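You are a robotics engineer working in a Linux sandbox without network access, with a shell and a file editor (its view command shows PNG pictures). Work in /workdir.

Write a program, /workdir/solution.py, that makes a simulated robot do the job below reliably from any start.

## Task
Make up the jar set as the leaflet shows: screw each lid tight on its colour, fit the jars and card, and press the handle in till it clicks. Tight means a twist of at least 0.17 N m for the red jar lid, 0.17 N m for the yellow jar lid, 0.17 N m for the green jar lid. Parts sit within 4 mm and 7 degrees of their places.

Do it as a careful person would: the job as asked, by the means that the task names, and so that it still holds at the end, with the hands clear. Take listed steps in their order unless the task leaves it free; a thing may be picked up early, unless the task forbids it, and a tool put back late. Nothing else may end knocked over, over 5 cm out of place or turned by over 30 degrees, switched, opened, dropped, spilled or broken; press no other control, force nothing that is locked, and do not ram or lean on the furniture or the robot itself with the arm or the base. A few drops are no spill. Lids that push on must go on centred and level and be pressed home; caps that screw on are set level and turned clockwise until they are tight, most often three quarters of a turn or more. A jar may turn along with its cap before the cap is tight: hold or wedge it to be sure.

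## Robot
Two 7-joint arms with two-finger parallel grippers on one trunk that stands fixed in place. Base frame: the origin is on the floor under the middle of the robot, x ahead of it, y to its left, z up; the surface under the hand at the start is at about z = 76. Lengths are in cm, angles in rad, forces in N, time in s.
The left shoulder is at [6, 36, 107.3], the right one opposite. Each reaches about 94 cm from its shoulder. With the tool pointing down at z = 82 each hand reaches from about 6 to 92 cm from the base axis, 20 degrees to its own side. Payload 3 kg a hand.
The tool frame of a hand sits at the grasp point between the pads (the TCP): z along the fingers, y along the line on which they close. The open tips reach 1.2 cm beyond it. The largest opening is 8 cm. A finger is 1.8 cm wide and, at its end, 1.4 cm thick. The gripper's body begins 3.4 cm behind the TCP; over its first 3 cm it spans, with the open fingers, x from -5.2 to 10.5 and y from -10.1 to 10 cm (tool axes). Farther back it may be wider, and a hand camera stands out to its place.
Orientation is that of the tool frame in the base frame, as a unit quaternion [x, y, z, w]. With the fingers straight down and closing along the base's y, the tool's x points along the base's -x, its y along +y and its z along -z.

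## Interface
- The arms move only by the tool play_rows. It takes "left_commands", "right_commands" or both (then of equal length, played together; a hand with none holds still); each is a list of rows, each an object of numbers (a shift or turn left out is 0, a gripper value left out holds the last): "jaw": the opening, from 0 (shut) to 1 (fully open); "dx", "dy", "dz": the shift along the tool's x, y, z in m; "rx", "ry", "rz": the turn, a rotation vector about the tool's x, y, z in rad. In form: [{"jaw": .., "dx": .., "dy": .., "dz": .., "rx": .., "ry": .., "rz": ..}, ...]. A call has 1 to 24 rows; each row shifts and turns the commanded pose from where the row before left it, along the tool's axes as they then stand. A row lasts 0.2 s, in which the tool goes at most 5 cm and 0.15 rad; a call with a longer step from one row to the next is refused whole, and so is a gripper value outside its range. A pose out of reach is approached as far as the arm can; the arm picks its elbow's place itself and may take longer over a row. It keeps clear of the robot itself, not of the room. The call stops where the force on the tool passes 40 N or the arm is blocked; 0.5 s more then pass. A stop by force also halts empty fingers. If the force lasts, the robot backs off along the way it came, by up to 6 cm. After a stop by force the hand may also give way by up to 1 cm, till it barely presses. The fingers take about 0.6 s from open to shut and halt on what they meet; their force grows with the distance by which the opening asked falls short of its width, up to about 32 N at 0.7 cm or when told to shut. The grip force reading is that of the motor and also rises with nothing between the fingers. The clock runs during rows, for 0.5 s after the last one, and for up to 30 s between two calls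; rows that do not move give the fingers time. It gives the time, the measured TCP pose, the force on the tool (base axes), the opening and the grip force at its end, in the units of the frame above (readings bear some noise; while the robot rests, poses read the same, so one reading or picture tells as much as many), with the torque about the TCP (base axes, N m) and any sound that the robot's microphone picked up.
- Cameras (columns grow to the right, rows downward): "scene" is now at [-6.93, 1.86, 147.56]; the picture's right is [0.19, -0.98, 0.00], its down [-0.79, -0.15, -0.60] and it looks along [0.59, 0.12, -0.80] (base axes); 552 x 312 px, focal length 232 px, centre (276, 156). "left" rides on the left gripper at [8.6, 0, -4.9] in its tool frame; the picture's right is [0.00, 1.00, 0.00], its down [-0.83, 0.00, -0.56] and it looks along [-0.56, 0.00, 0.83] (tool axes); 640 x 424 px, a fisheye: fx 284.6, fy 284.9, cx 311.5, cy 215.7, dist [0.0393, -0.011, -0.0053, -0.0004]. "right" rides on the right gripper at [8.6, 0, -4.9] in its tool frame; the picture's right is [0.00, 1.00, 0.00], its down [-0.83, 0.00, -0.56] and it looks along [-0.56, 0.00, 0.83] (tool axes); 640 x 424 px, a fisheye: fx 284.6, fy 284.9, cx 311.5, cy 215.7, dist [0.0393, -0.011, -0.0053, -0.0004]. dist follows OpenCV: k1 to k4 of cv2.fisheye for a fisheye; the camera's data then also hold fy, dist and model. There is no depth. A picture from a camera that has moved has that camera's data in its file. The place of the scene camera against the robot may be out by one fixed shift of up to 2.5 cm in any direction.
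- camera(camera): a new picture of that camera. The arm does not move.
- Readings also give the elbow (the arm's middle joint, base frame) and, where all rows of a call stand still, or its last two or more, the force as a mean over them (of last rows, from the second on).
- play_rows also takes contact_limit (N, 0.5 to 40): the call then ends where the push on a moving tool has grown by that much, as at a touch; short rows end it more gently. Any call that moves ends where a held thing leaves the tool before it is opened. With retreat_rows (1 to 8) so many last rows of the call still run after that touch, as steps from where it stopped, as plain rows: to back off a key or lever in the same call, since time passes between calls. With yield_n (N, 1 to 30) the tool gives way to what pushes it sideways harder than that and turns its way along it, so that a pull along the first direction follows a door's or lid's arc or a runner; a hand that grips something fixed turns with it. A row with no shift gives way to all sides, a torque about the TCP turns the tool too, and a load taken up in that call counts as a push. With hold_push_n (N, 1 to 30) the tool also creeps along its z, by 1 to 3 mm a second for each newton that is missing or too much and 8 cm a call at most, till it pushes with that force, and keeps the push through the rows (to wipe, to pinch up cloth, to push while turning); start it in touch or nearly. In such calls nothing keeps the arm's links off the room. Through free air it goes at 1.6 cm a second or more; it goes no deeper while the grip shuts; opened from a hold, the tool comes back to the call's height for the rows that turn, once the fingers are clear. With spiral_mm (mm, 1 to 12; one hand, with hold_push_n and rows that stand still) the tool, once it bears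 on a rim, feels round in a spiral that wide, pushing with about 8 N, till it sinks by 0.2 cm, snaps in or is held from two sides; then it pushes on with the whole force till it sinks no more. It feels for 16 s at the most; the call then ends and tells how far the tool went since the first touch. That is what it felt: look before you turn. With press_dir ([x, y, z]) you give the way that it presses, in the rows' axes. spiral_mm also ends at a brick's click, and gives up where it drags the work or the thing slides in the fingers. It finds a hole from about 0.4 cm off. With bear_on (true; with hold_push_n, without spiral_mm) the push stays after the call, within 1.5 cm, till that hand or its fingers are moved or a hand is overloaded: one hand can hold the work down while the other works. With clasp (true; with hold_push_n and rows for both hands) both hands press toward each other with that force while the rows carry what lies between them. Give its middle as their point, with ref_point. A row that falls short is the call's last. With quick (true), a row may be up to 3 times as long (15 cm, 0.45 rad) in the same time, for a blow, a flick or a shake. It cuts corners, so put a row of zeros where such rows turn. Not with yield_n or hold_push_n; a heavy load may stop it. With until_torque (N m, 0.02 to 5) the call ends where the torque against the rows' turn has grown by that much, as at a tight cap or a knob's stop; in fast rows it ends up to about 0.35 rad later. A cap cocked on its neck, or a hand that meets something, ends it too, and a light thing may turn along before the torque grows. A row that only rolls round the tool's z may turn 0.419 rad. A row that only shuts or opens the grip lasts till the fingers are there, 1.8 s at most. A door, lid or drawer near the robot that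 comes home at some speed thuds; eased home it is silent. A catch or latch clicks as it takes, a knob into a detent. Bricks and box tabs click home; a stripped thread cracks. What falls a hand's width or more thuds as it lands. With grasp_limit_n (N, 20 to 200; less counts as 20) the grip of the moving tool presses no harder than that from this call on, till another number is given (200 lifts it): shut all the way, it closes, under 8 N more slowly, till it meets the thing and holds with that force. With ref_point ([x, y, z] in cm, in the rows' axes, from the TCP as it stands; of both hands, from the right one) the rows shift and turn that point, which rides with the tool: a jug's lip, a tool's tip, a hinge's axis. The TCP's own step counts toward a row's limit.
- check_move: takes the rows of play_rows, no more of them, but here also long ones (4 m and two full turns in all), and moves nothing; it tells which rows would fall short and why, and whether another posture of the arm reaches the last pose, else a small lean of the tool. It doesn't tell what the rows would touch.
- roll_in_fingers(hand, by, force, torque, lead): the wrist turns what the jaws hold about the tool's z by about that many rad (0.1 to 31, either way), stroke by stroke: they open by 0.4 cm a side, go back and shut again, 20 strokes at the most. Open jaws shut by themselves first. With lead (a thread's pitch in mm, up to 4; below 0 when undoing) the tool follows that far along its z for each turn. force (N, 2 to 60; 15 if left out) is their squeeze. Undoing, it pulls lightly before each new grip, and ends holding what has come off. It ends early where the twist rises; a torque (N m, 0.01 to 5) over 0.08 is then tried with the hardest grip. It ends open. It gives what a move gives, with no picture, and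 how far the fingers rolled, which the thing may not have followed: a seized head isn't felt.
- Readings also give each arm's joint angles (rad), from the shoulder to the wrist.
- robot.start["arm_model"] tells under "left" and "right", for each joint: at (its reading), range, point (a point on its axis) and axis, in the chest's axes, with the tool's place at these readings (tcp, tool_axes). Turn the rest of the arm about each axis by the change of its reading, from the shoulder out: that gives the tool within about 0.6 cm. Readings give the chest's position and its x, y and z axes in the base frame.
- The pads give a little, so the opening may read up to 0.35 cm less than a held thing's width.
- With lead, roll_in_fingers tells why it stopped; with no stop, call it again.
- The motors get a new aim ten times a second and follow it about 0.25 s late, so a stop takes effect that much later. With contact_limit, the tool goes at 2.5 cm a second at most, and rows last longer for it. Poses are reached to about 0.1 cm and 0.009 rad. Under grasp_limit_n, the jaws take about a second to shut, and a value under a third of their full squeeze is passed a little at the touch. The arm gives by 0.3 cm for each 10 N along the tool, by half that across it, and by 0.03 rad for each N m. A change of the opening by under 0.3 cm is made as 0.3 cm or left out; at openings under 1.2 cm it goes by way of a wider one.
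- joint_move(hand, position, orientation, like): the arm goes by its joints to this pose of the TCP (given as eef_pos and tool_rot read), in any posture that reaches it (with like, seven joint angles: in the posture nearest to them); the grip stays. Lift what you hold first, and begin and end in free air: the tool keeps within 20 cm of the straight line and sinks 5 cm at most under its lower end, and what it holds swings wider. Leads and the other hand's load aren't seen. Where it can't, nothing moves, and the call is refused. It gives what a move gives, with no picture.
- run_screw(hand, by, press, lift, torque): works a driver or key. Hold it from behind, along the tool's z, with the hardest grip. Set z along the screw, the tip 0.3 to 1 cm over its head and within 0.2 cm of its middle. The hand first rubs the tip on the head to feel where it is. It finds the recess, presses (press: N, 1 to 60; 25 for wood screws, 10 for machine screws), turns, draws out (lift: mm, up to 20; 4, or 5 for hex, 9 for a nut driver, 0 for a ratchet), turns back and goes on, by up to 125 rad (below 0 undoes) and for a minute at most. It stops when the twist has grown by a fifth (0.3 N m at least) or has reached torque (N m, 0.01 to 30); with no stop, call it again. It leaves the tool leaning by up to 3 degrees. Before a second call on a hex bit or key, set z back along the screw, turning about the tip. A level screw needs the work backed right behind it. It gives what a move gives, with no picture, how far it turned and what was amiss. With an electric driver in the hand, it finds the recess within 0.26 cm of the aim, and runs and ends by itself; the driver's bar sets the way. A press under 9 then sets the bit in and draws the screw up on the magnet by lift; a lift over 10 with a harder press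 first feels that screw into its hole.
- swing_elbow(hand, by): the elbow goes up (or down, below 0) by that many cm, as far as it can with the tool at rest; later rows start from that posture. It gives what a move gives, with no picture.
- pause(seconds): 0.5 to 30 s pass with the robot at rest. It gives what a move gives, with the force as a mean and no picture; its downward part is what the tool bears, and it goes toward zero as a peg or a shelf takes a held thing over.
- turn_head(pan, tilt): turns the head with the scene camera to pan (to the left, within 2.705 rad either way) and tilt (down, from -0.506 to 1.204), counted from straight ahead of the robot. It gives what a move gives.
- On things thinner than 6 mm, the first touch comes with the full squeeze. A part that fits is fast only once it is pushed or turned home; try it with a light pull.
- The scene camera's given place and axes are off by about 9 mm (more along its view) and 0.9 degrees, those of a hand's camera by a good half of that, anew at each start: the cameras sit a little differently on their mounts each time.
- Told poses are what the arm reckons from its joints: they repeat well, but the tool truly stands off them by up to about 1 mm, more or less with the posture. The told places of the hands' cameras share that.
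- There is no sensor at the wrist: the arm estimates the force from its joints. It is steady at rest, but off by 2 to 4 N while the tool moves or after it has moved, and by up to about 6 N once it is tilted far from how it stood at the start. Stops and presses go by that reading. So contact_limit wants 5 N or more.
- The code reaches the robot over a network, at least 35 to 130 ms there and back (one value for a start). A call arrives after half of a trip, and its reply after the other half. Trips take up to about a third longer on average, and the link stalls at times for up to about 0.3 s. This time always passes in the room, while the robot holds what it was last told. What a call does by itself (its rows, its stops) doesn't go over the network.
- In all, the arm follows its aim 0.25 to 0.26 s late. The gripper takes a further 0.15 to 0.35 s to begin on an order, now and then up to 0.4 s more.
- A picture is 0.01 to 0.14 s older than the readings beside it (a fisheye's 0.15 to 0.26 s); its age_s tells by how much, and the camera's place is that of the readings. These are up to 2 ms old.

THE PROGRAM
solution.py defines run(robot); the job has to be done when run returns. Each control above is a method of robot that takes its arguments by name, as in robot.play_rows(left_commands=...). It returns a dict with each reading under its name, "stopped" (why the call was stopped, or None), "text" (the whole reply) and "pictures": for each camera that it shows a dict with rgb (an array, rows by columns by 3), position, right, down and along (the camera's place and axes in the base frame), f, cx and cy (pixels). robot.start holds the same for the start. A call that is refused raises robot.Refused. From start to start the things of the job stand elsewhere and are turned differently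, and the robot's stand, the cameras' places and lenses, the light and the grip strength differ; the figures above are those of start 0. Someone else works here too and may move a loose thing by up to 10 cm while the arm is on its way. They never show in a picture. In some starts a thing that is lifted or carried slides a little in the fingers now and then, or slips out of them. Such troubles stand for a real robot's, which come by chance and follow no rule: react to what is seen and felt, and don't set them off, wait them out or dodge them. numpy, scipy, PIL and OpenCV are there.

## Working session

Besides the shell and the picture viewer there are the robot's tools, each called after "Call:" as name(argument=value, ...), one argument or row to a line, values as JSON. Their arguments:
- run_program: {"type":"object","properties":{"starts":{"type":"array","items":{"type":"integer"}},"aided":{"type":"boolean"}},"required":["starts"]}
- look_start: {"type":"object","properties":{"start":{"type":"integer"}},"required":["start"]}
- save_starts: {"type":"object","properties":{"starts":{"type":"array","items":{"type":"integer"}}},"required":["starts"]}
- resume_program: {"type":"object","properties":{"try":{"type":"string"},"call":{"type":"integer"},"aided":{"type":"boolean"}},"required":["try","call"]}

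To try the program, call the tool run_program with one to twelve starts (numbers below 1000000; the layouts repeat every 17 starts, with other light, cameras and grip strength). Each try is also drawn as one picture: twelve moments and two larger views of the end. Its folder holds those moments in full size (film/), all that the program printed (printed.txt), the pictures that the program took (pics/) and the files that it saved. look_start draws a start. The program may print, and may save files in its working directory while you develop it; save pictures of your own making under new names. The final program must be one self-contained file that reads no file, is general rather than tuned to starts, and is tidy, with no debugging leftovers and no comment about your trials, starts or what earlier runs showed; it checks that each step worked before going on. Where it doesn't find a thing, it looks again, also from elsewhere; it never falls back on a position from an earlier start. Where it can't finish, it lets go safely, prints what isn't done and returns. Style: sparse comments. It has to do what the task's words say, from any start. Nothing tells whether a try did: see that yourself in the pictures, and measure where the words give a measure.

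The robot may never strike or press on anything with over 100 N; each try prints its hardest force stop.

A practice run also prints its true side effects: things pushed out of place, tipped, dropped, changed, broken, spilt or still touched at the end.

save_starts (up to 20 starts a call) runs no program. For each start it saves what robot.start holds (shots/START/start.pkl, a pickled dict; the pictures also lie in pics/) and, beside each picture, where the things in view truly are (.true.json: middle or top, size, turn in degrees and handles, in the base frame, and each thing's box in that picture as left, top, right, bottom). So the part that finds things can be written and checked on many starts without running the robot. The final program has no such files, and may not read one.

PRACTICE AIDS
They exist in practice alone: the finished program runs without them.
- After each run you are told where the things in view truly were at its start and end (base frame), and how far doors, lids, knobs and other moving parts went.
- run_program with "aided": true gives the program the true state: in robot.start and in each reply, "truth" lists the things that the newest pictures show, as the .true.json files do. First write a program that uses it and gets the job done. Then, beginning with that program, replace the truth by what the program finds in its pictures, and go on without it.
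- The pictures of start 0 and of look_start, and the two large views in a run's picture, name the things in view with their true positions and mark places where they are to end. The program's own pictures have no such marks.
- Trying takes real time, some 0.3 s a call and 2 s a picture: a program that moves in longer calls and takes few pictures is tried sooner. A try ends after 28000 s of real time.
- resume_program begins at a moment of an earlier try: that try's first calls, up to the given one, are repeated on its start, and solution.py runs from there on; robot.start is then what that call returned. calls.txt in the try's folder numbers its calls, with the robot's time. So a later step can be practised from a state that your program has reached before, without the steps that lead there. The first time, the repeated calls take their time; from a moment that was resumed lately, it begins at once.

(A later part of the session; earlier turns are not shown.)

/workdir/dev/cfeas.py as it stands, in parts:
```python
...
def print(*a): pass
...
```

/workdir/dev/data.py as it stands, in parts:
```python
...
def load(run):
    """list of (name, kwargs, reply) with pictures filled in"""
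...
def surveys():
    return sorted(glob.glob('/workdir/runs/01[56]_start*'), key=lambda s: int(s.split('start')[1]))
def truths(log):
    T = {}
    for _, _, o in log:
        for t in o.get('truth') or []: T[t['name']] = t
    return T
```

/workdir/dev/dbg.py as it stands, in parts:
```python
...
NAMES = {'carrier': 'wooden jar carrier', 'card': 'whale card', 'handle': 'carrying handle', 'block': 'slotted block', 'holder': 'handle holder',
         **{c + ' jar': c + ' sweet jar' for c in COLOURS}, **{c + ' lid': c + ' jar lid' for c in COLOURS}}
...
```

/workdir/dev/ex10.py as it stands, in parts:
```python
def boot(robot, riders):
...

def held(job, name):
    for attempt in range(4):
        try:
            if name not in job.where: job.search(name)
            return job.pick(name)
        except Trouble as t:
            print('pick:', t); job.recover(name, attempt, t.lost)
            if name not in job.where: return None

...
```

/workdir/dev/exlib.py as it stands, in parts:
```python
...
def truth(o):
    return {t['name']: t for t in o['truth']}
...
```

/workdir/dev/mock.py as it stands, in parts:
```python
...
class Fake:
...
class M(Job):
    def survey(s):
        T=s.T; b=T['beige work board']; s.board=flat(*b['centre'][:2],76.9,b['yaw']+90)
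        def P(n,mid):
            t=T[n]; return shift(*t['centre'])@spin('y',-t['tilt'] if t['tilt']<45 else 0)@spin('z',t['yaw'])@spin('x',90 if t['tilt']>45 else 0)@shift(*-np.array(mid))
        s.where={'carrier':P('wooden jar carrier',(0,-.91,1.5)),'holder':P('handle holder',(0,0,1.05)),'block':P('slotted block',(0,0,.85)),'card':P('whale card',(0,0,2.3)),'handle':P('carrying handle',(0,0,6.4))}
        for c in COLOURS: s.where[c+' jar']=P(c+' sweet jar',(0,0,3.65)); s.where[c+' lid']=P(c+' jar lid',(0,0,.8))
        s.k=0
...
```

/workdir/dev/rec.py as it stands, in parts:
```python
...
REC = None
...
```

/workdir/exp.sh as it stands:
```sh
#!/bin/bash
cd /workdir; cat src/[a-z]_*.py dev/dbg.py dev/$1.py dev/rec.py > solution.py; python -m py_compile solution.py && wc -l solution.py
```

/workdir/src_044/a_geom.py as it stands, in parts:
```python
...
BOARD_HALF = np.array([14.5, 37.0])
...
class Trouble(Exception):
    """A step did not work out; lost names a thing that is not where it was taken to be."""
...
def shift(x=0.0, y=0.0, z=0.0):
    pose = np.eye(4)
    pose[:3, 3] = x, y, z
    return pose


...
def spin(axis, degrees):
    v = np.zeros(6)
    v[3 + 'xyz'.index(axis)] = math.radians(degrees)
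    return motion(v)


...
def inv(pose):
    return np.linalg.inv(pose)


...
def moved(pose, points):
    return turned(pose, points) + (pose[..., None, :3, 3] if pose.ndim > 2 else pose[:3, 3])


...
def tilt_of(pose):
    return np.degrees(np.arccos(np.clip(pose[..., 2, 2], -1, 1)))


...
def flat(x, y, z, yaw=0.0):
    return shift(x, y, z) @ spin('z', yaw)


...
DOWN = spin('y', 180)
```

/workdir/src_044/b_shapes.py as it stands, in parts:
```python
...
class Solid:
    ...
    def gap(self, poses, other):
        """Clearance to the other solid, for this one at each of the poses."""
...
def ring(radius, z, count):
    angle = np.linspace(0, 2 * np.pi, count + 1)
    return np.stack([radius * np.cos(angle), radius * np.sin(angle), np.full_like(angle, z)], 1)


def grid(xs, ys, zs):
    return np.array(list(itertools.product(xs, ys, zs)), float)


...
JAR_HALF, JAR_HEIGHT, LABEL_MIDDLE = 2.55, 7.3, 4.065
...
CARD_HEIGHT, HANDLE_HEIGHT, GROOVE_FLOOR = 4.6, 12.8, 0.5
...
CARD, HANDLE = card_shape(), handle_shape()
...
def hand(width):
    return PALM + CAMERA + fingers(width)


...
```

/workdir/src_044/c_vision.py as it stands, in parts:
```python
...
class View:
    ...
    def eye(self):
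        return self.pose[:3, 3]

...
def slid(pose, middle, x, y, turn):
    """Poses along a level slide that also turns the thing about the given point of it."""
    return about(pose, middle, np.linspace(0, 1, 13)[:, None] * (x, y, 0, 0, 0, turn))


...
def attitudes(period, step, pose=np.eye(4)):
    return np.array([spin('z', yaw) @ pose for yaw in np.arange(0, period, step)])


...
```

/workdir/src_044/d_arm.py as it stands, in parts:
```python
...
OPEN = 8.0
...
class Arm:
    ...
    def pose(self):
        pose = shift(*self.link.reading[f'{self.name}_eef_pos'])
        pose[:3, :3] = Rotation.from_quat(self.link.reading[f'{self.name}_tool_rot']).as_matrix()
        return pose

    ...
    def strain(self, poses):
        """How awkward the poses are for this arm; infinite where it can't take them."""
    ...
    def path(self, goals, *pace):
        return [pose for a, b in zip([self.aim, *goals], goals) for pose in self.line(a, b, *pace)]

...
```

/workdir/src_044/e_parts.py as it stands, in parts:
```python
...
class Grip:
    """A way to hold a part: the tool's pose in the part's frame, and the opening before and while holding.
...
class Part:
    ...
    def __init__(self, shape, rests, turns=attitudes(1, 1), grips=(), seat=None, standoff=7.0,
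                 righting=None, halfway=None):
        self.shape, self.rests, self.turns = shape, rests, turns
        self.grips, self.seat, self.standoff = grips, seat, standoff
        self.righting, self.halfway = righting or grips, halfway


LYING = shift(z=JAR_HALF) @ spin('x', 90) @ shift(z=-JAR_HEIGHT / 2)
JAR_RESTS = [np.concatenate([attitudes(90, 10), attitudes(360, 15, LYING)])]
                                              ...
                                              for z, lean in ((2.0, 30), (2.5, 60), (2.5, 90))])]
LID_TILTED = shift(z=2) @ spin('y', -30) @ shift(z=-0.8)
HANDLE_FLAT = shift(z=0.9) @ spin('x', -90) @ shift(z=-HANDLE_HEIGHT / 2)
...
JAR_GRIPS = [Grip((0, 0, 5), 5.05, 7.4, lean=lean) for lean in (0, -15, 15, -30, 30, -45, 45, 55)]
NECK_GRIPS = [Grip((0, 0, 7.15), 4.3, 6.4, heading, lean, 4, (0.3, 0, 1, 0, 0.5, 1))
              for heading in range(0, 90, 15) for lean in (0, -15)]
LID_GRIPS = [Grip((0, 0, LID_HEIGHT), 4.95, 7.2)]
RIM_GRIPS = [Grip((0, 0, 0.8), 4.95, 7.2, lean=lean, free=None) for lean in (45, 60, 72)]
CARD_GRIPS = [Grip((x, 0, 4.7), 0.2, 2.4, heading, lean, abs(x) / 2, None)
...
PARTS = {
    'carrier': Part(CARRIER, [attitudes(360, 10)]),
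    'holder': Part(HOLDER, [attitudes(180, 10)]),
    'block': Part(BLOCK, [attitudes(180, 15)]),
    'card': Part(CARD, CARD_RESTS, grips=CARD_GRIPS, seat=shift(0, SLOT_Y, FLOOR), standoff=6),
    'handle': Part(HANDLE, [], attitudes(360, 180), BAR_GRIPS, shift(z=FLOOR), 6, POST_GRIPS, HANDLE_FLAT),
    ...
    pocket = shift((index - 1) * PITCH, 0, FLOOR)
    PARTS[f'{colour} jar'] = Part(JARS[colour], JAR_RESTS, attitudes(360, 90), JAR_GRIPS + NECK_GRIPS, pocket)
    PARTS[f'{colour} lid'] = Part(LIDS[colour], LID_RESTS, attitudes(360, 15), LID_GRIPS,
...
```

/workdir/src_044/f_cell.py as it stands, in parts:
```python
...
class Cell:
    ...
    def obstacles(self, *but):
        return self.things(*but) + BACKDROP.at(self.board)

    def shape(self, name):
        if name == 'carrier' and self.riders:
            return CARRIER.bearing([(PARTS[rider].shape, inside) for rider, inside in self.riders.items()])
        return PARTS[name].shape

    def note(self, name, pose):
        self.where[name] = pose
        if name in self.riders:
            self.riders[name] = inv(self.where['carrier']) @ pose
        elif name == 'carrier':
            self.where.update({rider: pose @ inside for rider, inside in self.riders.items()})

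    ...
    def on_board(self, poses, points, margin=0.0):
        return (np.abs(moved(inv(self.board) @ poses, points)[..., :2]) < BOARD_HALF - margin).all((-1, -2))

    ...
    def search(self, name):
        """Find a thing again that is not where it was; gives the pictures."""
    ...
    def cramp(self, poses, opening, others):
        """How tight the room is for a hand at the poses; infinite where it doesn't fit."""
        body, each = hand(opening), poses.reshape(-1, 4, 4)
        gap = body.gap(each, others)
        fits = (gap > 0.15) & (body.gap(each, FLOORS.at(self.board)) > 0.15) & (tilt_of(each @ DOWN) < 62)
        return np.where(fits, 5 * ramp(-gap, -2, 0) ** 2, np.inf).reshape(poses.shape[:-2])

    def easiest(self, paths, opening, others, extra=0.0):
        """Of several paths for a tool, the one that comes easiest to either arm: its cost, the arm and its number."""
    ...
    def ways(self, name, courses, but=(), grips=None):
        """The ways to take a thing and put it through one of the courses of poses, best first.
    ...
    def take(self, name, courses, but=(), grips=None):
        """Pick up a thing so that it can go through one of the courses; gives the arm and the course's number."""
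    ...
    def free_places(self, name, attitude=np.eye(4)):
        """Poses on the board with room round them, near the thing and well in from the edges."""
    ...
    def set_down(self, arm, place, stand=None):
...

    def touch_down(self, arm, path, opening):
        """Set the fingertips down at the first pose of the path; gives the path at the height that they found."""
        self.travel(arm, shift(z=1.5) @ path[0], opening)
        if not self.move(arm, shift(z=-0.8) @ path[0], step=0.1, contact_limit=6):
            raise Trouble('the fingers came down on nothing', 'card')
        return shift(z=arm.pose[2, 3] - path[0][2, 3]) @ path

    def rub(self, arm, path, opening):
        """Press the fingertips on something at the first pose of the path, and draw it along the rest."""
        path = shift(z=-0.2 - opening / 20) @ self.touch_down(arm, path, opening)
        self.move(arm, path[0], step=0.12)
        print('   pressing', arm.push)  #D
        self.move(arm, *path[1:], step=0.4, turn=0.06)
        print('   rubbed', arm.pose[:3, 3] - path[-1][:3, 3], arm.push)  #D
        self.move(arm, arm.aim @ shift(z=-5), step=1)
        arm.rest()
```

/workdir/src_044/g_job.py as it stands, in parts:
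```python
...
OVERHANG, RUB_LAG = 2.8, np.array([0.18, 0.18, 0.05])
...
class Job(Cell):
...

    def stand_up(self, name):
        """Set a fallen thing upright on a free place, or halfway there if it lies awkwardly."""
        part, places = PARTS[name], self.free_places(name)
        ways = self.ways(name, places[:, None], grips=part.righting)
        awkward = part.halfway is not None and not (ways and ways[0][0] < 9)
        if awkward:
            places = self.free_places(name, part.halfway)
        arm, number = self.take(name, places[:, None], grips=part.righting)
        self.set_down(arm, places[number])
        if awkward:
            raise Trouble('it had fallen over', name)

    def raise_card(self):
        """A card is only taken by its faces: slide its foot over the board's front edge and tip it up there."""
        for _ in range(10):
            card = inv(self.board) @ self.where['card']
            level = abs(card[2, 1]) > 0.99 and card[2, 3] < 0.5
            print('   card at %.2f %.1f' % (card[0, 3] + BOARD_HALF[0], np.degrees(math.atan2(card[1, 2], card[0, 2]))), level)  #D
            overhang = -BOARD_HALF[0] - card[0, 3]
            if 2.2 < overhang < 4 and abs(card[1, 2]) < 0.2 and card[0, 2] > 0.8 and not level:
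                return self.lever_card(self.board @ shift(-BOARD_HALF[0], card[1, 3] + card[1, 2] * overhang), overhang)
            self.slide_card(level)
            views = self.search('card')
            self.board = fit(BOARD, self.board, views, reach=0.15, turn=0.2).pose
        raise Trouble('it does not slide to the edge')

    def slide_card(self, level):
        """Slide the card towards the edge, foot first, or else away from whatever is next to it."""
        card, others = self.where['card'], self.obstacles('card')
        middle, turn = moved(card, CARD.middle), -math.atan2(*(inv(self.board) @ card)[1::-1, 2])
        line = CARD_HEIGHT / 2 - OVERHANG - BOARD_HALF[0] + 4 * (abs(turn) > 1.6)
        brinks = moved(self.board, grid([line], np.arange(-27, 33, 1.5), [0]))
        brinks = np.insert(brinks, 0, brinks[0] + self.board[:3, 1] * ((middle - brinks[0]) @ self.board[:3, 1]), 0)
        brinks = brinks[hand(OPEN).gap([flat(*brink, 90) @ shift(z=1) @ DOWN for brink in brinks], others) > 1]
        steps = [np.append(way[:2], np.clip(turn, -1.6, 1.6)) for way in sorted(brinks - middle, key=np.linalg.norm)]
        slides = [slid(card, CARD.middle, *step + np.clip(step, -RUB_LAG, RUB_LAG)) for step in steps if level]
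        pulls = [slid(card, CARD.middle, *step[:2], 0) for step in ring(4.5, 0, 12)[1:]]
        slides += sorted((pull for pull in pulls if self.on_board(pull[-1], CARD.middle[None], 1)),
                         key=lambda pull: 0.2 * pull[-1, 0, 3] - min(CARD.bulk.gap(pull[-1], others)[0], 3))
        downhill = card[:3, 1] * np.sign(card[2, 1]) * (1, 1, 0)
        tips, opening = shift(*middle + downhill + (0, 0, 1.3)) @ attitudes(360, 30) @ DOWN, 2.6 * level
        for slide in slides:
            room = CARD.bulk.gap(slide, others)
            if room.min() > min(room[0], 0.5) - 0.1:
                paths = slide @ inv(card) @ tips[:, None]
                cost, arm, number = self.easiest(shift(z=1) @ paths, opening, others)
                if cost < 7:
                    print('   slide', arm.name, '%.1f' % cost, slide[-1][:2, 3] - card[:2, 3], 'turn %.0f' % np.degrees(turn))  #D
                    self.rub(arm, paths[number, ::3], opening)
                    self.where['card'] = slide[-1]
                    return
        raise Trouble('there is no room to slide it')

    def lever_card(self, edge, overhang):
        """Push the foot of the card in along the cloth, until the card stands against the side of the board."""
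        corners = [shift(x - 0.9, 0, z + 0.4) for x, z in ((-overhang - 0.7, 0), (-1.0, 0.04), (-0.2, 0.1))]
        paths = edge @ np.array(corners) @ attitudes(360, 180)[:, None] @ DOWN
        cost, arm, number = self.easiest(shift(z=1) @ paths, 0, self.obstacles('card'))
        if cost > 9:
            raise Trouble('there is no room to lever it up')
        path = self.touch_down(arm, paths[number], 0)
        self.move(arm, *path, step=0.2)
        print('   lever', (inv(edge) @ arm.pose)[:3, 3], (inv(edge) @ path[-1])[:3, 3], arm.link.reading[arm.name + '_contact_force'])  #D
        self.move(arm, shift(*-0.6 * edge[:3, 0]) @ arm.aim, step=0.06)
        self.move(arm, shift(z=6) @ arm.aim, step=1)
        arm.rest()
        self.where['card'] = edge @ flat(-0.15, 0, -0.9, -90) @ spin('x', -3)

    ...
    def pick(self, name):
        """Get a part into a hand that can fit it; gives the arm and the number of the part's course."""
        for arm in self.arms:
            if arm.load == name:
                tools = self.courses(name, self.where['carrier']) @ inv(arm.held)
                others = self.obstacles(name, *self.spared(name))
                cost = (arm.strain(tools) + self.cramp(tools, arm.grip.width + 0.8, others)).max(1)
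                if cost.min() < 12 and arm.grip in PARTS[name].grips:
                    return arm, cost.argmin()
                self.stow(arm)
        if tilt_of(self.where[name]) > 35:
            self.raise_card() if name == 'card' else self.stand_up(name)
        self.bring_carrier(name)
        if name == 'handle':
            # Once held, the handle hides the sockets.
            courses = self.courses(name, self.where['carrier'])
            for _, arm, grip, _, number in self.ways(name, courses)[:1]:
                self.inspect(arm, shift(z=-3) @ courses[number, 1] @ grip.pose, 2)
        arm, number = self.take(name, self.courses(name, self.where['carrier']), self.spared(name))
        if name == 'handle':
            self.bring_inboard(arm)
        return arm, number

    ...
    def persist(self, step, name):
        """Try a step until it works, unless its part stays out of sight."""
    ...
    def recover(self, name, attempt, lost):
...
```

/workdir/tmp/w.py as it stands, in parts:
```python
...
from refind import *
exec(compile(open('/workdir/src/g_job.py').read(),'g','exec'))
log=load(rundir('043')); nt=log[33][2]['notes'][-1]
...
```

View /workdir/tmp/a.png

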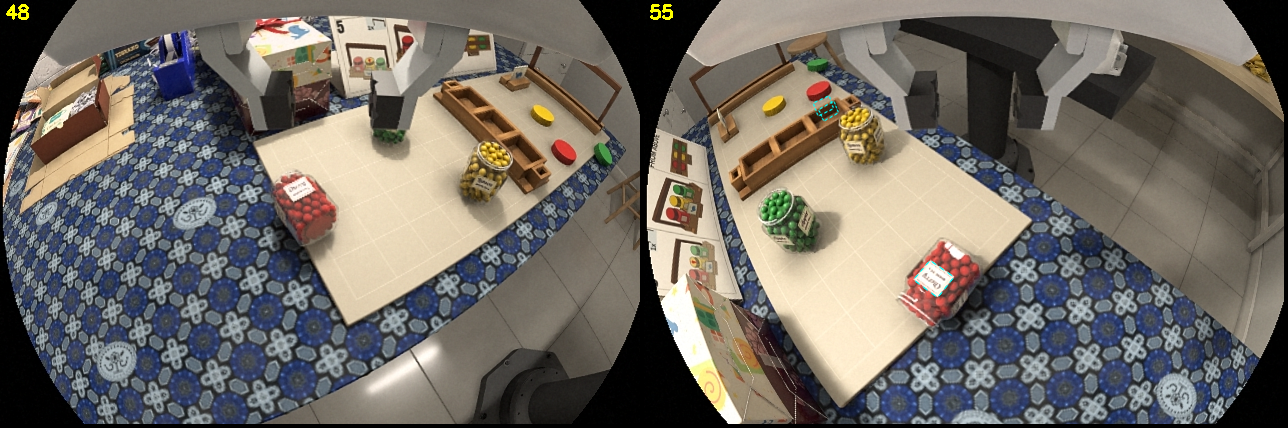

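```bash
cd /workdir && cat dev/hfeas.py; sed -n 1,200p dev/mock.py | cut -c1-220
```

```text
import sys; sys.path.insert(0,'/workdir/dev')
from mock import *
from mock import _p
_p(len(POST_GRIPS),[(g.pose[0,3].round(),g.pose[2,3].round(1),round(float(tilt_of(g.pose@DOWN))),round(float(g.pose[1,2]),1)) for g in POST_GRIPS if g.pose[0,3]>0])
rng=np.random.default_rng(1)
for r in data.surveys():
    n=int(r.split('start')[1])
    if n not in (0,1,5,9,12): continue
    st=pickle.load(open(f'/workdir/shots/{n}/start.pkl','rb')); j=M(Fake(st)); j.T=data.truths(data.load(r)); j.survey()
    for nm,p in PARTS.items():
        if p.seat is not None and nm!='handle': j.riders[nm]=p.seat
    j.note('carrier',j.where['carrier']); out=[]; t0=time.time()
    while len(out)<10:
        p=j.board@flat(rng.uniform(-6,6),rng.uniform(-27,-8),0,rng.choice([0,180])+rng.normal()*25)@shift(z=(h:=rng.choice([0,1,2])))@spin('x',h*9*rng.choice([-1,1]))@HANDLE_FLAT
        if HANDLE.bulk.gap(p,j.obstacles('handle'))[0]<0: continue
        j.where['handle']=p
        w=j.ways('handle',j.free_places('handle')[:,None],grips=POST_GRIPS); w2=j.ways('handle',j.free_places('handle',HANDLE_FLAT)[:,None],grips=POST_GRIPS)
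        out.append('y%d:%s/%s'%(yaw_of(p@inv(HANDLE_FLAT)),'%.1f'%w[0][0] if w else '-','%.1f'%w2[0][0] if w2 else '-'))
    _p(n,'%.0fs'%(time.time()-t0),*out)
import sys,glob,time,pickle; sys.path.insert(0,'/workdir/dev')
import data
for f in sorted(glob.glob('/workdir/src/[a-z]_*.py')): exec(compile(open(f).read(),f,'exec'))
np.set_printoptions(precision=1,suppress=True)
check=screwlog=overturn=lambda *a,**k:None
OUT=[]; _p=print
def print(*a): OUT.append(' '.join(map(str,a)).strip())
class Fake:
    class Refused(Exception): pass
    def __init__(s,start):
        s.start=start; s.r=dict(start); s.r['text']=''; s.r['stopped']=None; s.n=0
    def play_rows(s,**k):
        s.n+=1
        for h in('left','right'):
            for r in k.get(h+'_commands',[]):
                v=np.array([r.get(a,0) for a in('dx','dy','dz','rx','ry','rz')])*(100,100,100,1,1,1)
                assert np.linalg.norm(v[:3])<=5 and np.linalg.norm(v[3:])<=.15,v
                T=shift(*s.r[h+'_eef_pos']); T[:3,:3]=Rotation.from_quat(s.r[h+'_tool_rot']).as_matrix(); T=T@motion(v)
                s.r[h+'_eef_pos']=T[:3,3]; s.r[h+'_tool_rot']=Rotation.from_matrix(T[:3,:3]).as_quat()
                if 'jaw' in r: s.r[h+'_grip_width']=max(r['jaw']*8,s.expect(T))
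        return dict(s.r)
    def pause(s,**k): s.n+=1; return dict(s.r)
    def check_move(s,**k): return {'text':'','every row is in reach':1}
Arm.look=lambda s,b:None
Arm.push=property(lambda s:12.0)
CNT=[0]
def _tq(s):
    CNT[0]+=1; return 0.6 if CNT[0]%140>128 else 0
Arm.torque=property(_tq)
class M(Job):
    def survey(s):
        T=s.T; b=T['beige work board']; s.board=flat(*b['centre'][:2],76.9,b['yaw']+90)
        def P(n,mid):
            t=T[n]; return shift(*t['centre'])@spin('y',-t['tilt'] if t['tilt']<45 else 0)@spin('z',t['yaw'])@spin('x',90 if t['tilt']>45 else 0)@shift(*-np.array(mid))
        s.where={'carrier':P('wooden jar carrier',(0,-.91,1.5)),'holder':P('handle holder',(0,0,1.05)),'block':P('slotted block',(0,0,.85)),'card':P('whale card',(0,0,2.3)),'handle':P('carrying handle',(0,0,6.4))}
        for c in COLOURS: s.where[c+' jar']=P(c+' sweet jar',(0,0,3.65)); s.where[c+' lid']=P(c+' jar lid',(0,0,.8))
        s.k=0
    def confirm(s,name,*a,**k):
        return True
    def check_load(s,*a): pass
    def accept(s,*a): return True
    def seat_matches(s,*a): return []
    def refit_riders(s,*a): pass
    def lower(s,arm,place,*a):
        s.move(arm,place@inv(arm.held)); s.link.heard="snap"; return 0
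if __name__=='__main__':
  for r in data.surveys():
    n=int(r.split('start')[1])
    if len(sys.argv)>1 and str(n) not in sys.argv[1:]: continue
    t0=time.time(); st=pickle.load(open(f'/workdir/shots/{n}/start.pkl','rb')); f=Fake(st); j=M(f); j.T=data.truths(data.load(r))
    def expect(T):
        for nm,p in j.where.items():
            q=moved(inv(p),T[:3,3])
            if 'lid' in nm and np.linalg.norm(q-(0,0,1.6))<.7: return 4.95
        for nm,p in j.where.items():
            for g in (WALL_GRIPS if nm=='carrier' else PARTS[nm].grips):
                if apart(p@g.pose,T)<.5 and not (nm=='carrier' and j.riders): return g.width
        return 0
    f.expect=expect; OUT.clear()
    try: j.work()
    except Exception as e: OUT.append('EXC '+repr(e))
    _p(n,'%.0fs %d calls'%(time.time()-t0,f.n),'; '.join(o.replace('way ','').replace('twist ','').replace('grip ','g').replace('left','L').replace('right','R') for o in OUT if not o.startswith(('short','pressed'))))
```

```bash
cd /workdir && grep -c "cannot pass" runs/0[34]*/debug.txt | grep -v ":0"; python - <<'EOF'
p='src/e_parts.py'; s=open(p).read()
s=s.replace("LID_GRIPS = ","SIDE_GRIPS = [Grip((0, 0, z), 5.05, 7.4, lean=lean, cost=-4) for z in (3.6, 4.6) for lean in (70, 90, 110)]\nLID_GRIPS = ",1)
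s=s.replace("JAR_GRIPS + NECK_GRIPS, pocket)","JAR_GRIPS + NECK_GRIPS, pocket,\n                                  7, JAR_GRIPS + SIDE_GRIPS, LYING)")
s=s.replace("self.righting, self.halfway = righting or grips, halfway","self.righting, self.halfway = righting, halfway").replace("righting=None, halfway=None","righting=(), halfway=None")
open(p,'w').write(s)
p='src/g_job.py'; s=open(p).read()
a=s.index("    def stand_up"); b=s.index("    def raise_card")
s=s[:a]+'''    def stand_up(self, name):
        """Set a fallen thing upright on a free place, or, if it lies awkwardly, down with its top to the robot."""
        part, places = PARTS[name], self.free_places(name)
        awkward = not any(way[0] < 9 for way in self.ways(name, places[:, None], grips=part.righting)[:1])
        if awkward:
            places = self.free_places(name, part.halfway)
            places = places[places[:, 0, 2] < -0.2]
        arm, number = self.take(name, places[:, None], grips=part.righting)
        self.set_down(arm, places[number])
        if awkward:
            raise Trouble('it had fallen over', name)

'''+s[b:]
open(p,'w').write(s)
EOF
cat > dev/jfeas.py <<'EOF'
import sys; sys.path.insert(0,'/workdir/dev')
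from mock import *
from mock import _p
rng=np.random.default_rng(int(sys.argv[2])); name=sys.argv[1].replace('_',' '); part=PARTS[name]; tot={}
def plan(j):
    places=j.free_places(name); w=j.ways(name,places[:,None],grips=part.righting)
    if w and w[0][0]<9: return 'up',w[0],places
    places=j.free_places(name,part.halfway); places=places[places[:,0,2]<-.2]; w=j.ways(name,places[:,None],grips=part.righting)
    return ('half',w[0],places) if w else ('none',None,None)
for r in data.surveys():
    n=int(r.split('start')[1])
    if n not in (0,1,5,7,9,12,15): continue
    st=pickle.load(open(f'/workdir/shots/{n}/start.pkl','rb')); j=M(Fake(st)); j.T=data.truths(data.load(r)); j.survey()
    if 'jar' not in name:
        for nm,p in PARTS.items():
            if p.seat is not None and nm!=name and ('jar' in nm or name=='handle'): j.riders[nm]=p.seat
        j.note('carrier',j.where['carrier'])
    out=[]; t0=time.time()
    while len(out)<12:
        lie=LYING if 'jar' in name else HANDLE_FLAT if name=='handle' else shift(z=2.5)@spin('x',90)@shift(z=-.8)
        x,y,yaw=rng.uniform(-14,12),rng.uniform(-27,10 if name=='handle' else 40),rng.uniform(-180,180); p=j.board@flat(x,y,0,yaw)@lie
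        if part.shape.bulk.gap(p,j.obstacles(name))[0]<0: continue
        j.where[name]=p; res=[]
        for k in range(3):
            kind,w,places=plan(j); res.append(kind)
            if kind!='half': break
            j.where[name]=places[w[4]]
        key='+'.join(res); tot[key]=tot.get(key,0)+1
        out.append('' if key=='up' else '(%.0f %.0f top%.0f gap%.1f)%s'%(x,y,np.degrees(np.arctan2(p[1,2],p[0,2])),part.shape.bulk.gap(p,j.obstacles(name))[0],key))
    _p(n,'%.0fs'%(time.time()-t0),'x%.0f'%j.board[0,3],*[o for o in out if o and not o.endswith(')half+up')])
_p(tot)
EOF
(python dev/jfeas.py red_jar 1 > tmp/j1.txt 2>&1 &) ; python dev/jfeas.py red_lid 1; sleep 20; cat tmp/j1.txt
```

```text
0 3s x50 (-1 37 top142 gap14.7)half+half+half (11 -6 top-118 gap0.9)none (-13 23 top-76 gap13.5)half+half+half (-5 26 top-161 gap12.4)half+half+half (-2 -18 top-125 gap5.6)none (-9 -9 top0 gap3.6)none (11 22 top-75 gap2.6)none (-7 -16 top79 gap3.9)half+half+half (-1 -19 top-46 gap4.7)none (6 14 top60 gap0.3)half+half+half (-13 8 top-105 gap3.2)half+half+half (-12 16 top37 gap9.3)half+half+half
1 2s x70 (1 -10 top32 gap7.0)half+half+half (-10 28 top-24 gap10.4)half+half+half (6 -14 top19 gap0.5)none (-9 -22 top38 gap4.5)half+half+half (8 32 top-100 gap5.2)none (-7 -27 top-38 gap1.0)none (5 29 top-169 gap9.8)half+half+half (-8 16 top20 gap0.1)none (9 1 top-58 gap3.7)none (-13 18 top61 gap3.2)half+half+half (7 32 top-32 gap6.7)none (-8 24 top166 gap7.0)half+half+half
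5 1s x70 (4 -15 top-127 gap1.1)none (-14 -9 top-118 gap7.6)half+half+half (-11 15 top-133 gap7.1)none (5 17 top-115 gap8.4)none (9 15 top22 gap5.9)none (-5 9 top161 gap1.2)none (12 -11 top-178 gap3.6)none (-12 -10 top5 gap6.2)none (4 -18 top-135 gap0.4)none (-3 18 top-106 gap10.8)none (1 29 top-8 gap13.8)none (-11 -13 top-168 gap4.7)half+half+half
7 2s x56 (11 25 top15 gap3.5)none (6 13 top60 gap0.1)none (-1 -13 top138 gap4.5)half+half+half (-1 26 top-164 gap2.9)none (11 -0 top-164 gap3.8)none (-9 -1 top173 gap1.6)none (8 -1 top81 gap2.2)none (-9 39 top3 gap16.9)half+half+half (-1 38 top-167 gap15.4)half+half+half (5 3 top165 gap0.2)none (12 -9 top36 gap2.4)none (2 27 top-43 gap4.5)none
9 3s x70 (-5 24 top99 gap11.6)half+half+half (-11 -12 top-69 gap0.9)none (-4 26 top-53 gap12.9)none (8 22 top-54 gap5.3)none (-7 25 top179 gap10.7)half+half+half (-12 38 top-77 gap23.9)half+half+half (-13 -14 top-28 gap2.4)half+half+half (1 -16 top72 gap3.2)none (-10 7 top141 gap8.4)half+half+half (-13 -15 top158 gap1.5)half+half+half (11 26 top-29 gap3.5)none (8 36 top97 gap5.6)none
12 3s x55 (-7 -20 top-3 gap3.3)half+half+half (3 14 top102 gap0.1)half+half+half (-3 19 top146 gap5.9)half+half+half (-4 -26 top119 gap2.4)none (-8 1 top-103 gap2.0)none (11 23 top-148 gap3.2)none (10 15 top132 gap1.3)none (-11 4 top123 gap5.4)half+half+half (2 14 top102 gap0.9)half+half+half (7 26 top60 gap6.6)none (3 19 top149 gap4.7)half+half+half (-13 -23 top77 gap2.8)half+half+half
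{'half+half+half': 31, 'none': 41}
0 3s x50 (-1 37 top142 gap6.0)none (-5 26 top-161 gap2.3)none (11 22 top-75 gap1.8)none (-7 -16 top79 gap1.9)none (-12 16 top37 gap8.5)none (-9 -22 top38 gap3.8)none (8 32 top-100 gap4.7)none (-13 18 top61 gap6.5)none
1 3s x70 (7 32 top-32 gap1.8)none (-8 24 top166 gap6.2)none (4 -15 top-127 gap1.4)none (12 -11 top-178 gap1.0)none (1 29 top-8 gap4.8)none (-6 -6 top-62 gap0.1)none (-1 -13 top138 gap0.7)none (-1 26 top-164 gap4.7)none (11 -0 top-164 gap1.3)none (8 -1 top81 gap1.1)none (2 19 top-82 gap0.5)none (-6 -0 top69 gap2.7)none
5 3s x70 (-1 38 top-167 gap13.2)none (12 -9 top36 gap0.3)none (2 27 top-43 gap3.3)none (-4 26 top-52 gap5.6)none (-7 25 top-180 gap6.0)none (5 -8 top138 gap1.2)none (11 26 top-28 gap1.0)none (8 36 top98 gap5.2)none (2 -10 top-175 gap0.2)none
7 4s x56 (-8 1 top-103 gap1.1)none (9 -6 top98 gap2.9)none (-11 -1 top-148 gap0.8)none (9 1 top120 gap1.1)none (10 15 top132 gap2.1)none (7 26 top60 gap3.2)none (3 36 top-144 gap9.0)none (11 4 top31 gap1.0)none (2 -10 top-126 gap1.5)none
9 3s x70 (11 16 top-60 gap1.9)none (-7 12 top19 gap3.4)none (-8 25 top-171 gap2.4)none (-3 -19 top77 gap0.1)none (4 29 top-142 gap1.5)none (-2 16 top-133 gap1.6)none (12 0 top-163 gap0.1)none (5 31 top107 gap1.2)none
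12 4s x55 (-2 27 top-39 gap3.4)none (1 31 top161 gap4.9)none (10 30 top170 gap2.3)none (-10 34 top147 gap2.0)none (-7 38 top-175 gap5.5)none (5 38 top5 gap7.8)none (-7 15 top19 gap3.4)none (9 34 top55 gap2.9)none (-9 11 top10 gap5.3)none (10 32 top139 gap1.6)none (-6 19 top-76 gap1.9)none
{'none': 57, 'up': 15}
```

```bash
cd /workdir && python - <<'EOF'
p='src/e_parts.py'; s=open(p).read()
s=s.replace("LYING = shift(z=JAR_HALF) @ spin('x', 90) @ shift(z=-JAR_HEIGHT / 2)","LYING = shift(z=JAR_HALF) @ spin('y', -90) @ shift(z=-JAR_HEIGHT / 2)")
s=s.replace("LID_TILTED = shift(z=2) @ spin('y', -30)","LID_TILTED = shift(z=2.35) @ spin('y', -45)").replace("for lean in (45, 60, 72)]","for lean in (45, 60, 75, 90)]")
open(p,'w').write(s)
p='dev/jfeas.py'; s=open(p).read()
s=s.replace("if kind!='half': break","if kind!='half' or 'lid' in name: break").replace("endswith(')half+up')","endswith((')half+up',')half'))")
open(p,'w').write(s)
EOF
grep -n LYING src/*; (python dev/jfeas.py red_jar 1 > tmp/j1.txt 2>&1 &) ; python dev/jfeas.py red_lid 1; sleep 15; cat tmp/j1.txt
```

```text
src/e_parts.py:32:LYING = shift(z=JAR_HALF) @ spin('y', -90) @ shift(z=-JAR_HEIGHT / 2)
src/e_parts.py:33:JAR_RESTS = [np.concatenate([attitudes(90, 10), attitudes(360, 15, LYING)])]
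src/e_parts.py:74:                                  7, JAR_GRIPS + SIDE_GRIPS, LYING)
0 2s x50 (11 -6 top-118 gap0.9)none (-9 -9 top0 gap3.6)none (11 22 top-75 gap2.6)none
1 2s x70 (6 -14 top19 gap0.5)none (8 32 top-100 gap5.2)none (-7 -27 top-38 gap1.0)none (-8 16 top20 gap0.1)none (9 1 top-58 gap3.7)none (7 32 top-32 gap6.7)none
5 2s x70 (4 -15 top-127 gap1.1)none (9 15 top22 gap5.9)none (-5 9 top161 gap1.2)none (12 -11 top-178 gap3.6)none (4 -18 top-135 gap0.4)none
7 2s x56 (11 25 top15 gap3.5)none (6 13 top60 gap0.1)none (-1 26 top-164 gap2.9)none (11 -0 top-164 gap3.8)none (-9 -1 top173 gap1.6)none (8 -1 top81 gap2.2)none (5 3 top165 gap0.2)none (12 -9 top36 gap2.4)none (2 27 top-43 gap4.5)none
9 2s x70 (-11 -12 top-69 gap0.9)none (-4 26 top-53 gap12.9)none (8 22 top-54 gap5.3)none (1 -16 top72 gap3.2)none (11 26 top-29 gap3.5)none (8 36 top97 gap5.6)none
12 2s x55 (-4 -26 top119 gap2.4)none (-8 1 top-103 gap2.0)none (11 23 top-148 gap3.2)none (10 15 top132 gap1.3)none (7 26 top60 gap6.6)none
{'half': 38, 'none': 34}
```

```bash
cd /workdir && sleep 30; cat tmp/j1.txt
```

```text
0 5s x50 (-5 26 top109 gap2.6)half+half+half (-9 -22 top-52 gap3.3)half+half+half (8 32 top170 gap3.8)half+half+half
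1 6s x70 (7 32 top-122 gap2.9)none (4 -15 top143 gap0.3)half+half+half (12 -11 top92 gap1.9)none (1 29 top-98 gap5.4)none (11 -0 top106 gap2.0)none (-9 -1 top83 gap0.7)none (8 -1 top-9 gap1.9)none (-6 -0 top-21 gap2.0)half+half+half
5 5s x70 (12 -9 top-54 gap0.5)none (2 27 top-133 gap4.3)none (-4 26 top-142 gap4.5)none (-12 38 top-166 gap18.7)half+half+half (11 26 top-118 gap1.4)none (8 36 top8 gap4.3)none (-3 19 top56 gap0.4)none
7 6s x56 (9 -6 top8 gap2.0)half+half+half (11 23 top122 gap1.1)none (9 1 top30 gap1.2)half+half+half (10 15 top42 gap2.0)none (7 26 top-30 gap4.3)none (-13 -23 top-13 gap4.1)half+half+half (11 4 top-59 gap1.4)none (-13 -1 top-158 gap1.6)none (11 16 top-149 gap1.5)half+half+half
9 5s x70 (-10 39 top-0 gap0.1)none (-4 -23 top-131 gap0.7)none (-8 25 top99 gap1.6)half+half+half (4 29 top128 gap2.6)none (-2 16 top137 gap0.5)half+half+half (12 0 top107 gap0.8)none (5 31 top17 gap0.1)half+half+half
12 5s x55 (-2 27 top-129 gap4.3)none (10 30 top80 gap3.2)none (5 38 top-85 gap8.8)half+half+half (9 34 top-35 gap2.7)none (-13 -8 top-79 gap0.2)none (10 32 top49 gap1.7)none
{'up': 27, 'half+half+half': 14, 'none': 26, 'half+up': 5}
```

```bash
cd /workdir && cat > tmp/w.py <<'EOF'
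import sys; sys.path.insert(0,'/workdir/dev')
from mock import *
from mock import _p
r=[r for r in data.surveys() if r.endswith('start5')][0]
st=pickle.load(open(f'/workdir/shots/5/start.pkl','rb')); j=M(Fake(st)); j.T=data.truths(data.load(r)); j.survey()
name='red jar'; part=PARTS[name]; j.where[name]=j.board@flat(-12,38,0,14)@LYING; _p(j.where[name])
for k in range(2):
  places=j.free_places(name); starts=j.where[name]@part.turns; arm=j.arms[0]
  _p(np.unique(moved(inv(j.board),places[:,:3,3]).round(),axis=0).tolist())
  for g in part.righting:
    takes=(starts@g.pose)[:,None]@np.array([np.eye(4),shift(z=-7)]); puts=places@g.pose
    _p(round(float(tilt_of(g.pose@DOWN))), j.cramp(takes,g.opening,j.obstacles(name)).max(1), arm.strain(takes).max(1), (j.cramp(puts,g.width+.8,j.obstacles(name))+arm.strain(puts)).min().round(1))
  places=j.free_places(name,part.halfway); places=places[places[:,0,2]<-.2]; w=j.ways(name,places[:,None],grips=part.righting); j.where[name]=places[w[0][4]]; _p(j.where[name])
EOF
python tmp/w.py
```

```text
[[ 0.  -0.2 -1.  62. ]
 [ 0.   1.  -0.2 54.9]
 [ 1.   0.   0.  79.5]
 [ 0.   0.   0.   1. ]]
[[-10.0, 27.0, 0.0], [-10.0, 30.0, 0.0], [-7.0, 27.0, 0.0], [-7.0, 30.0, 0.0], [-4.0, 24.0, 0.0], [-4.0, 27.0, 0.0], [-4.0, 30.0, 0.0], [-1.0, 27.0, 0.0], [-1.0, 30.0, 0.0], [2.0, 27.0, 0.0], [2.0, 30.0, 0.0], [5.0, 30.0, 0.0]]
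0 [inf inf inf inf] [inf inf inf inf] 0.4
15 [inf inf inf inf] [inf inf inf inf] 0.4
15 [inf inf inf inf] [inf inf inf inf] 0.5
30 [inf inf  0. inf] [inf inf inf inf] 0.5
30 [inf inf inf inf] [inf inf inf inf] 0.5
45 [inf inf  0. inf] [inf inf inf inf] 0.7
45 [inf inf inf inf] [inf inf inf inf] 0.5
55 [ 0. inf inf inf] [inf inf inf inf] 0.9
70 [ 0. inf inf inf] [3.6 0.6 inf inf] inf
90 [ 0. inf inf inf] [0.5 0.8 inf 0.9] inf
110 [ 0. inf inf inf] [0.8 4.  inf 1.3] inf
70 [ 0. inf inf inf] [3.8 0.6 inf inf] inf
90 [ 0. inf inf inf] [0.5 0.8 inf 0.9] inf
110 [ 0. inf inf inf] [0.7 3.2 inf 1.1] inf
[[ 0.   0.  -1.  64.2]
 [ 0.   1.   0.  46. ]
 [ 1.   0.   0.  79.5]
 [ 0.   0.   0.   1. ]]
[[-10.0, 30.0, 0.0], [-7.0, 24.0, 0.0], [-7.0, 27.0, 0.0], [-7.0, 30.0, 0.0], [-4.0, 24.0, 0.0], [-4.0, 27.0, 0.0], [-4.0, 30.0, 0.0], [-1.0, 27.0, 0.0], [-1.0, 30.0, 0.0], [2.0, 27.0, 0.0], [2.0, 30.0, 0.0], [5.0, 30.0, 0.0]]
0 [inf inf inf inf] [inf inf inf inf] 0.4
15 [inf inf inf inf] [inf inf inf inf] 0.4
15 [inf inf inf inf] [inf inf inf inf] 0.5
30 [inf inf  0. inf] [inf inf inf inf] 0.5
30 [inf inf inf inf] [inf inf inf inf] 0.5
45 [inf inf  0. inf] [inf inf inf inf] 0.7
45 [inf inf inf inf] [inf inf inf inf] 0.5
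55 [ 0. inf inf inf] [inf inf inf inf] 0.9
70 [ 0. inf inf inf] [3.5 0.7 inf inf] inf
90 [ 0. inf inf inf] [0.5 0.9 inf 0.8] inf
110 [ 0. inf inf inf] [0.7 inf inf 1.1] inf
70 [ 0. inf inf inf] [3.7 0.7 inf inf] inf
90 [ 0. inf inf inf] [0.5 0.8 inf 0.8] inf
110 [ 0. inf inf inf] [0.7 inf inf 1.1] inf
[[ 0.   0.  -1.  64.2]
 [ 0.   1.   0.  46. ]
 [ 1.   0.   0.  79.5]
 [ 0.   0.   0.   1. ]]
```

```bash
cd /workdir && python - <<'EOF'
p='src/e_parts.py'; s=open(p).read()
a=s.index("SIDE_GRIPS = "); b=s.index("LID_GRIPS = ")
s=s[:a]+"""SIDE_GRIPS = [Grip((1.6 * side, 0, z), 5.05, 7.4, lean=lean * side, cost=0.5 - max(lean - 50, 0) / 10)
              for side in (-1, 1) for z, lean in ((5, 42), (5, 55), (4.2, 72), (4.2, 90), (4.2, 108))]
"""+s[b:]
open(p,'w').write(s)
p='src/g_job.py'; s=open(p).read()
a=s.index("    def stand_up"); b=s.index("    def raise_card")
s=s[:a]+'''    def stand_up(self, name):
        """Set a fallen thing upright on a free place; one that lies awkwardly is first laid down more handily."""
        grips, places = PARTS[name].righting, self.free_places(name)
        awkward = not any(way[0] < 9 for way in self.ways(name, places[:, None], grips=grips)[:1])
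        if awkward:
            places = self.halfway_places(name)
        arm, number = self.take(name, places[:, None], grips=grips)
        self.set_down(arm, places[number])
        if awkward:
            raise Trouble('it had fallen over', name)

    def halfway_places(self, name):
        """The free places from which a lying thing could most easily be stood up."""
        part = PARTS[name]
        places = self.free_places(name, part.halfway)
        grips = np.array([grip.pose for grip in part.righting if tilt_of(grip.pose @ DOWN) < 60])
        tools = places[:, None, None] @ part.turns[:, None] @ grips
        cost = np.minimum(*(arm.strain(tools) for arm in self.arms))
        cost += self.cramp(tools, part.righting[0].opening, self.obstacles(name))
        return places[np.argsort(cost.min((1, 2)))[:30]]

'''+s[b:]
open(p,'w').write(s)
p='dev/jfeas.py'; s=open(p).read()
s=s.replace("places=j.free_places(name,part.halfway); places=places[places[:,0,2]<-.2];","places=j.halfway_places(name);")
open(p,'w').write(s)
EOF
(python dev/jfeas.py handle 1 > tmp/j1.txt 2>&1 &) ; python dev/jfeas.py red_jar 1; sleep 45; cat tmp/j1.txt
```

```text
0 5s x50
1 8s x70 (7 32 top-122 gap2.9)none (12 -11 top92 gap1.9)none (11 -0 top106 gap2.0)none
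5 8s x70 (12 -9 top-54 gap0.5)none (11 26 top-118 gap1.4)none (8 36 top8 gap4.3)none
7 8s x56 (11 23 top122 gap1.1)none (10 15 top42 gap2.0)none (7 26 top-30 gap4.3)none (11 4 top-59 gap1.4)none
9 9s x70 (-10 39 top-0 gap0.1)none (4 29 top128 gap2.6)none (12 0 top107 gap0.8)none
12 8s x55 (10 30 top80 gap3.2)none (9 34 top-35 gap2.7)none (10 32 top49 gap1.7)none
{'up': 34, 'half+up': 22, 'none': 16}
0 4s x50
1 4s x70
5 5s x70 (3 -17 top166 gap0.7)none
7 4s x56
9 4s x70
12 5s x55
{'up': 69, 'none': 1, 'half+up': 2}
```

```bash
cd /workdir && python - <<'EOF'
p='src/g_job.py'; s=open(p).read()
a=s.index("    def slide_card"); b=s.index("    def lever_card")
s=s[:a]+'''    def slide_card(self, level):
        """Slide the card towards the edge, foot first, or else away from whatever is next to it."""
        card, others = self.where['card'], self.obstacles('card')
        middle, turn = moved(card, CARD.middle), -math.atan2(*(inv(self.board) @ card)[1::-1, 2])
        line = CARD_HEIGHT / 2 - OVERHANG - BOARD_HALF[0] + 4 * (abs(turn) > 1.6)
        brinks = moved(self.board, grid([line], np.arange(-27, 33, 1.5), [0]))
        brinks = np.insert(brinks, 0, brinks[0] + self.board[:3, 1] * ((middle - brinks[0]) @ self.board[:3, 1]), 0)
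        brinks = brinks[hand(OPEN).gap([flat(*brink, 90) @ shift(z=1) @ DOWN for brink in brinks], others) > 1]
        steps = [np.append(way[:2], np.clip(turn, -1.6, 1.6)) for way in sorted(brinks - middle, key=np.linalg.norm)]
        slides = [slid(card, CARD.middle, *step + np.clip(step, -RUB_LAG, RUB_LAG)) for step in steps if level]
        downhill = card[:3, 1] * np.sign(card[2, 1]) * (1, 1, 0)
        self.draw('card', slides + self.pulls('card'), middle + downhill + (0, 0, 0.1), 2.6 * level)

'''+s[b:]
s=s.replace('''        awkward = not any(way[0] < 9 for way in self.ways(name, places[:, None], grips=grips)[:1])
        if awkward:
            places = self.halfway_places(name)
''','''        awkward = not any(way[0] < 9 for way in self.ways(name, places[:, None], grips=grips)[:1])
        if awkward:
            places = self.halfway_places(name)
            if not self.ways(name, places[:, None], grips=grips):
                self.dislodge(name)
''')
s=s.replace('''    def raise_card(self):''','''    def pulls(self, name):
        """Short slides on the board, those first that lead away from other things and towards the robot."""
        shape, others = PARTS[name].shape, self.obstacles(name)
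        pulls = [slid(self.where[name], shape.middle, *step[:2], 0) for step in ring(4.5, 0, 12)[1:]]
        return sorted((pull for pull in pulls if self.on_board(pull[-1], shape.middle[None], 1)),
                      key=lambda pull: 0.2 * pull[-1, 0, 3] - min(shape.bulk.gap(pull[-1], others)[0], 3))

    def draw(self, name, slides, point, opening):
        """Draw a thing, with the fingertips on this point of it, along the first of the slides that is free."""
        others, tips = self.obstacles(name), shift(*point) @ shift(z=1.2) @ attitudes(360, 30) @ DOWN
        for slide in slides:
            room = PARTS[name].shape.bulk.gap(slide, others)
            if room.min() > min(room[0], 0.5) - 0.1:
                paths = slide @ inv(self.where[name]) @ tips[:, None]
                cost, arm, number = self.easiest(shift(z=1) @ paths, opening, others)
                if cost < 7:
                    print('   slide', arm.name, '%.1f' % cost, slide[-1][:2, 3] - self.where[name][:2, 3])  #D
                    self.rub(arm, name, paths[number, ::3], opening)
                    self.where[name] = slide[-1]
                    return
        raise Trouble('there is no room to slide it')

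    def dislodge(self, name):
        """Draw a thing out from where the fingers can't get round it."""
        pose, shape = self.where[name], PARTS[name].shape
        middle = moved(pose, (11.05, 0, 11) if name == 'handle' else shape.middle)
        self.draw(name, self.pulls(name), (*middle[:2], moved(pose, shape.edges[:, 0])[:, 2].max()), 0)
        raise Trouble('it was hemmed in', name)

    def raise_card(self):''')
s=s.replace("path = self.touch_down(arm, paths[number], 0)","path = self.touch_down(arm, 'card', paths[number], 0)")
open(p,'w').write(s)
p='src/f_cell.py'; s=open(p).read()
s=s.replace("def touch_down(self, arm, path, opening):","def touch_down(self, arm, name, path, opening):").replace("came down on nothing', 'card')","came down on nothing', name)")
s=s.replace("def rub(self, arm, path, opening):","def rub(self, arm, name, path, opening):").replace("self.touch_down(arm, path, opening)","self.touch_down(arm, name, path, opening)")
s=s.replace("Press the fingertips on something at","Press the fingertips on a thing at")
open(p,'w').write(s)
EOF
sed -n 1,100p src/b_shapes.py | sed -n 1,75p
```

```text
# ---------------------------------------------------------------- shapes

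class Solid:
    """A union of boxes."""

    def __init__(self, frames=(), halves=()):
        self.frames = np.reshape(frames, (-1, 4, 4))
        self.halves = np.reshape(halves, (-1, 3))

    def at(self, pose):
        return Solid(pose @ self.frames, self.halves)

    def __add__(self, other):
        return Solid(np.concatenate([self.frames, other.frames]), np.concatenate([self.halves, other.halves]))

    def holds(self, points):
        return (np.abs(moved(inv(self.frames), points)) < self.halves[:, None]).all(-1).any(0)

    def hides(self, eye, points, grow=-0.04):
        back = inv(self.frames)
        start = moved(back, eye[None])
        way = moved(back, points) - start
        way[np.abs(way) < 1e-9] = 1e-9
        middle, span = -start / way, (self.halves[:, None] + grow) / np.abs(way)
        enter, leave = (middle - span).max(-1), (middle + span).min(-1)
        return ((enter < leave) & (enter < 1) & (leave > 0)).any(0)

    def gap(self, poses, other):
        """Clearance to the other solid, for this one at each of the poses."""
        poses = np.reshape(poses, (-1, 4, 4))
        if not len(other.halves) or not len(self.halves):
            return np.full(len(poses), np.inf)
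        rel = inv(poses[:, None] @ self.frames)[:, :, None] @ other.frames
        rot, way = rel[..., :3, :3], rel[..., :3, 3]
        size = np.abs(rot)
        mine = np.abs(way) - self.halves[:, None] - np.einsum('nabij,bj->nabi', size, other.halves)
        theirs = (np.abs(np.einsum('nabij,nabi->nabj', rot, way)) - other.halves
                  - np.einsum('nabij,ai->nabj', size, self.halves))
        return np.maximum(mine.max(-1), theirs.max(-1)).min((1, 2))


def boxes(*extents):
    ends = np.reshape(extents, (-1, 3, 2))
    return Solid([shift(*middle) for middle in ends.mean(-1)], np.abs(ends[..., 1] - ends[..., 0]) / 2)


def walls(x, y, outer, inner, top):
    (a, b), (c, d) = np.divide(outer, 2), np.divide(inner, 2)
    return boxes((x - a, x + a, y - b, y - d, 0, top), (x - a, x + a, y + d, y + b, 0, top),
                 (x - a, x - c, y - b, y + b, 0, top), (x + c, x + a, y - b, y + b, 0, top))


def pieces(a, b, length):
    points = np.linspace(a, b, max(1, round(math.dist(a, b) / length)) + 1)
    return list(zip(points[:-1], points[1:]))


def box_edges(solid, length):
    """The creases of a union of axis-aligned boxes, cut into short pieces."""
    found = {}
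    for pose, half in zip(solid.frames, solid.halves):
        for axis in range(3):
            along, u, v = np.roll(np.eye(3), -axis, 0)
            around = np.array([u + v, u - v, v - u, -u - v])
            for corner in around * half + pose[:3, 3]:
                line = corner + np.arange(0.05 - half[axis], half[axis], 0.1)[:, None] * along
                crease = sum(solid.holds(line + 0.02 * way) for way in around) % 2
                for start, end in np.flatnonzero(np.diff(crease, prepend=0, append=0)).reshape(-1, 2):
                    if end - start > 6:
                        for a, b in pieces(line[start], line[end - 1], length):
                            found[tuple(np.round(a + b, 1))] = a, b
    return np.array(list(found.values()))
```

```bash
cd /workdir && python - <<'EOF'
p='src/g_job.py'; s=open(p).read()
s=s.replace("""            self.raise_card() if name == 'card' else self.stand_up(name)
""","""            self.raise_card() if name == 'card' else self.stand_up(name)
        elif name.endswith('lid') and not self.ways(name, self.where[name][None, None]):
            self.dislodge(name)
""")
open(p,'w').write(s)
src=open('/workdir/dev/ex10.py').read()
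open('/workdir/dev/ex13.py','w').write(src[:src.index('def held')]+'''
def lay(job, name, y, yaw):
    grips = PARTS[name].righting
    spots = [job.board @ flat(x, y, 0, yaw) @ spin('z', 0) @ shift(z=JAR_HALF) @ spin('y', -90) @ shift(z=-JAR_HEIGHT / 2) @ t for x in (0,) for t in attitudes(360, 90)]
    places = np.array(spots)
    arm, number = job.take(name, places[:, None], grips=grips)
    job.set_down(arm, places[number]); job.search(name)
    for k in range(4):
        pose = job.where[name]; m = moved(pose, PARTS[name].shape.middle)
        if not job.ways(name, job.halfway_places(name)[:, None], grips=grips): print('HEMMED', m); return
        job.draw(name, [slid(pose, PARTS[name].shape.middle, 3.5, 0, 0)], m + (0, 0, 2.55), 0); job.search(name)
        print('DRAWN', REC.truth[NAMES[name]]['centre'], REC.truth[NAMES[name]]['tilt'], 'from', m)

def run(robot):
    job = boot(robot, [])
    print(job.persist(job.fit_jar, 'red jar'))
    for name, yaw in (('green jar', 100), ('yellow jar', 160)):
        try: lay(job, name, 28, yaw)
        except Trouble as t: print('lay', t); job.recover(name, 0, name)
        print(job.persist(job.fit_jar, name))
''')
EOF
./exp.sh ex13
```

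```text
1961 solution.py
```

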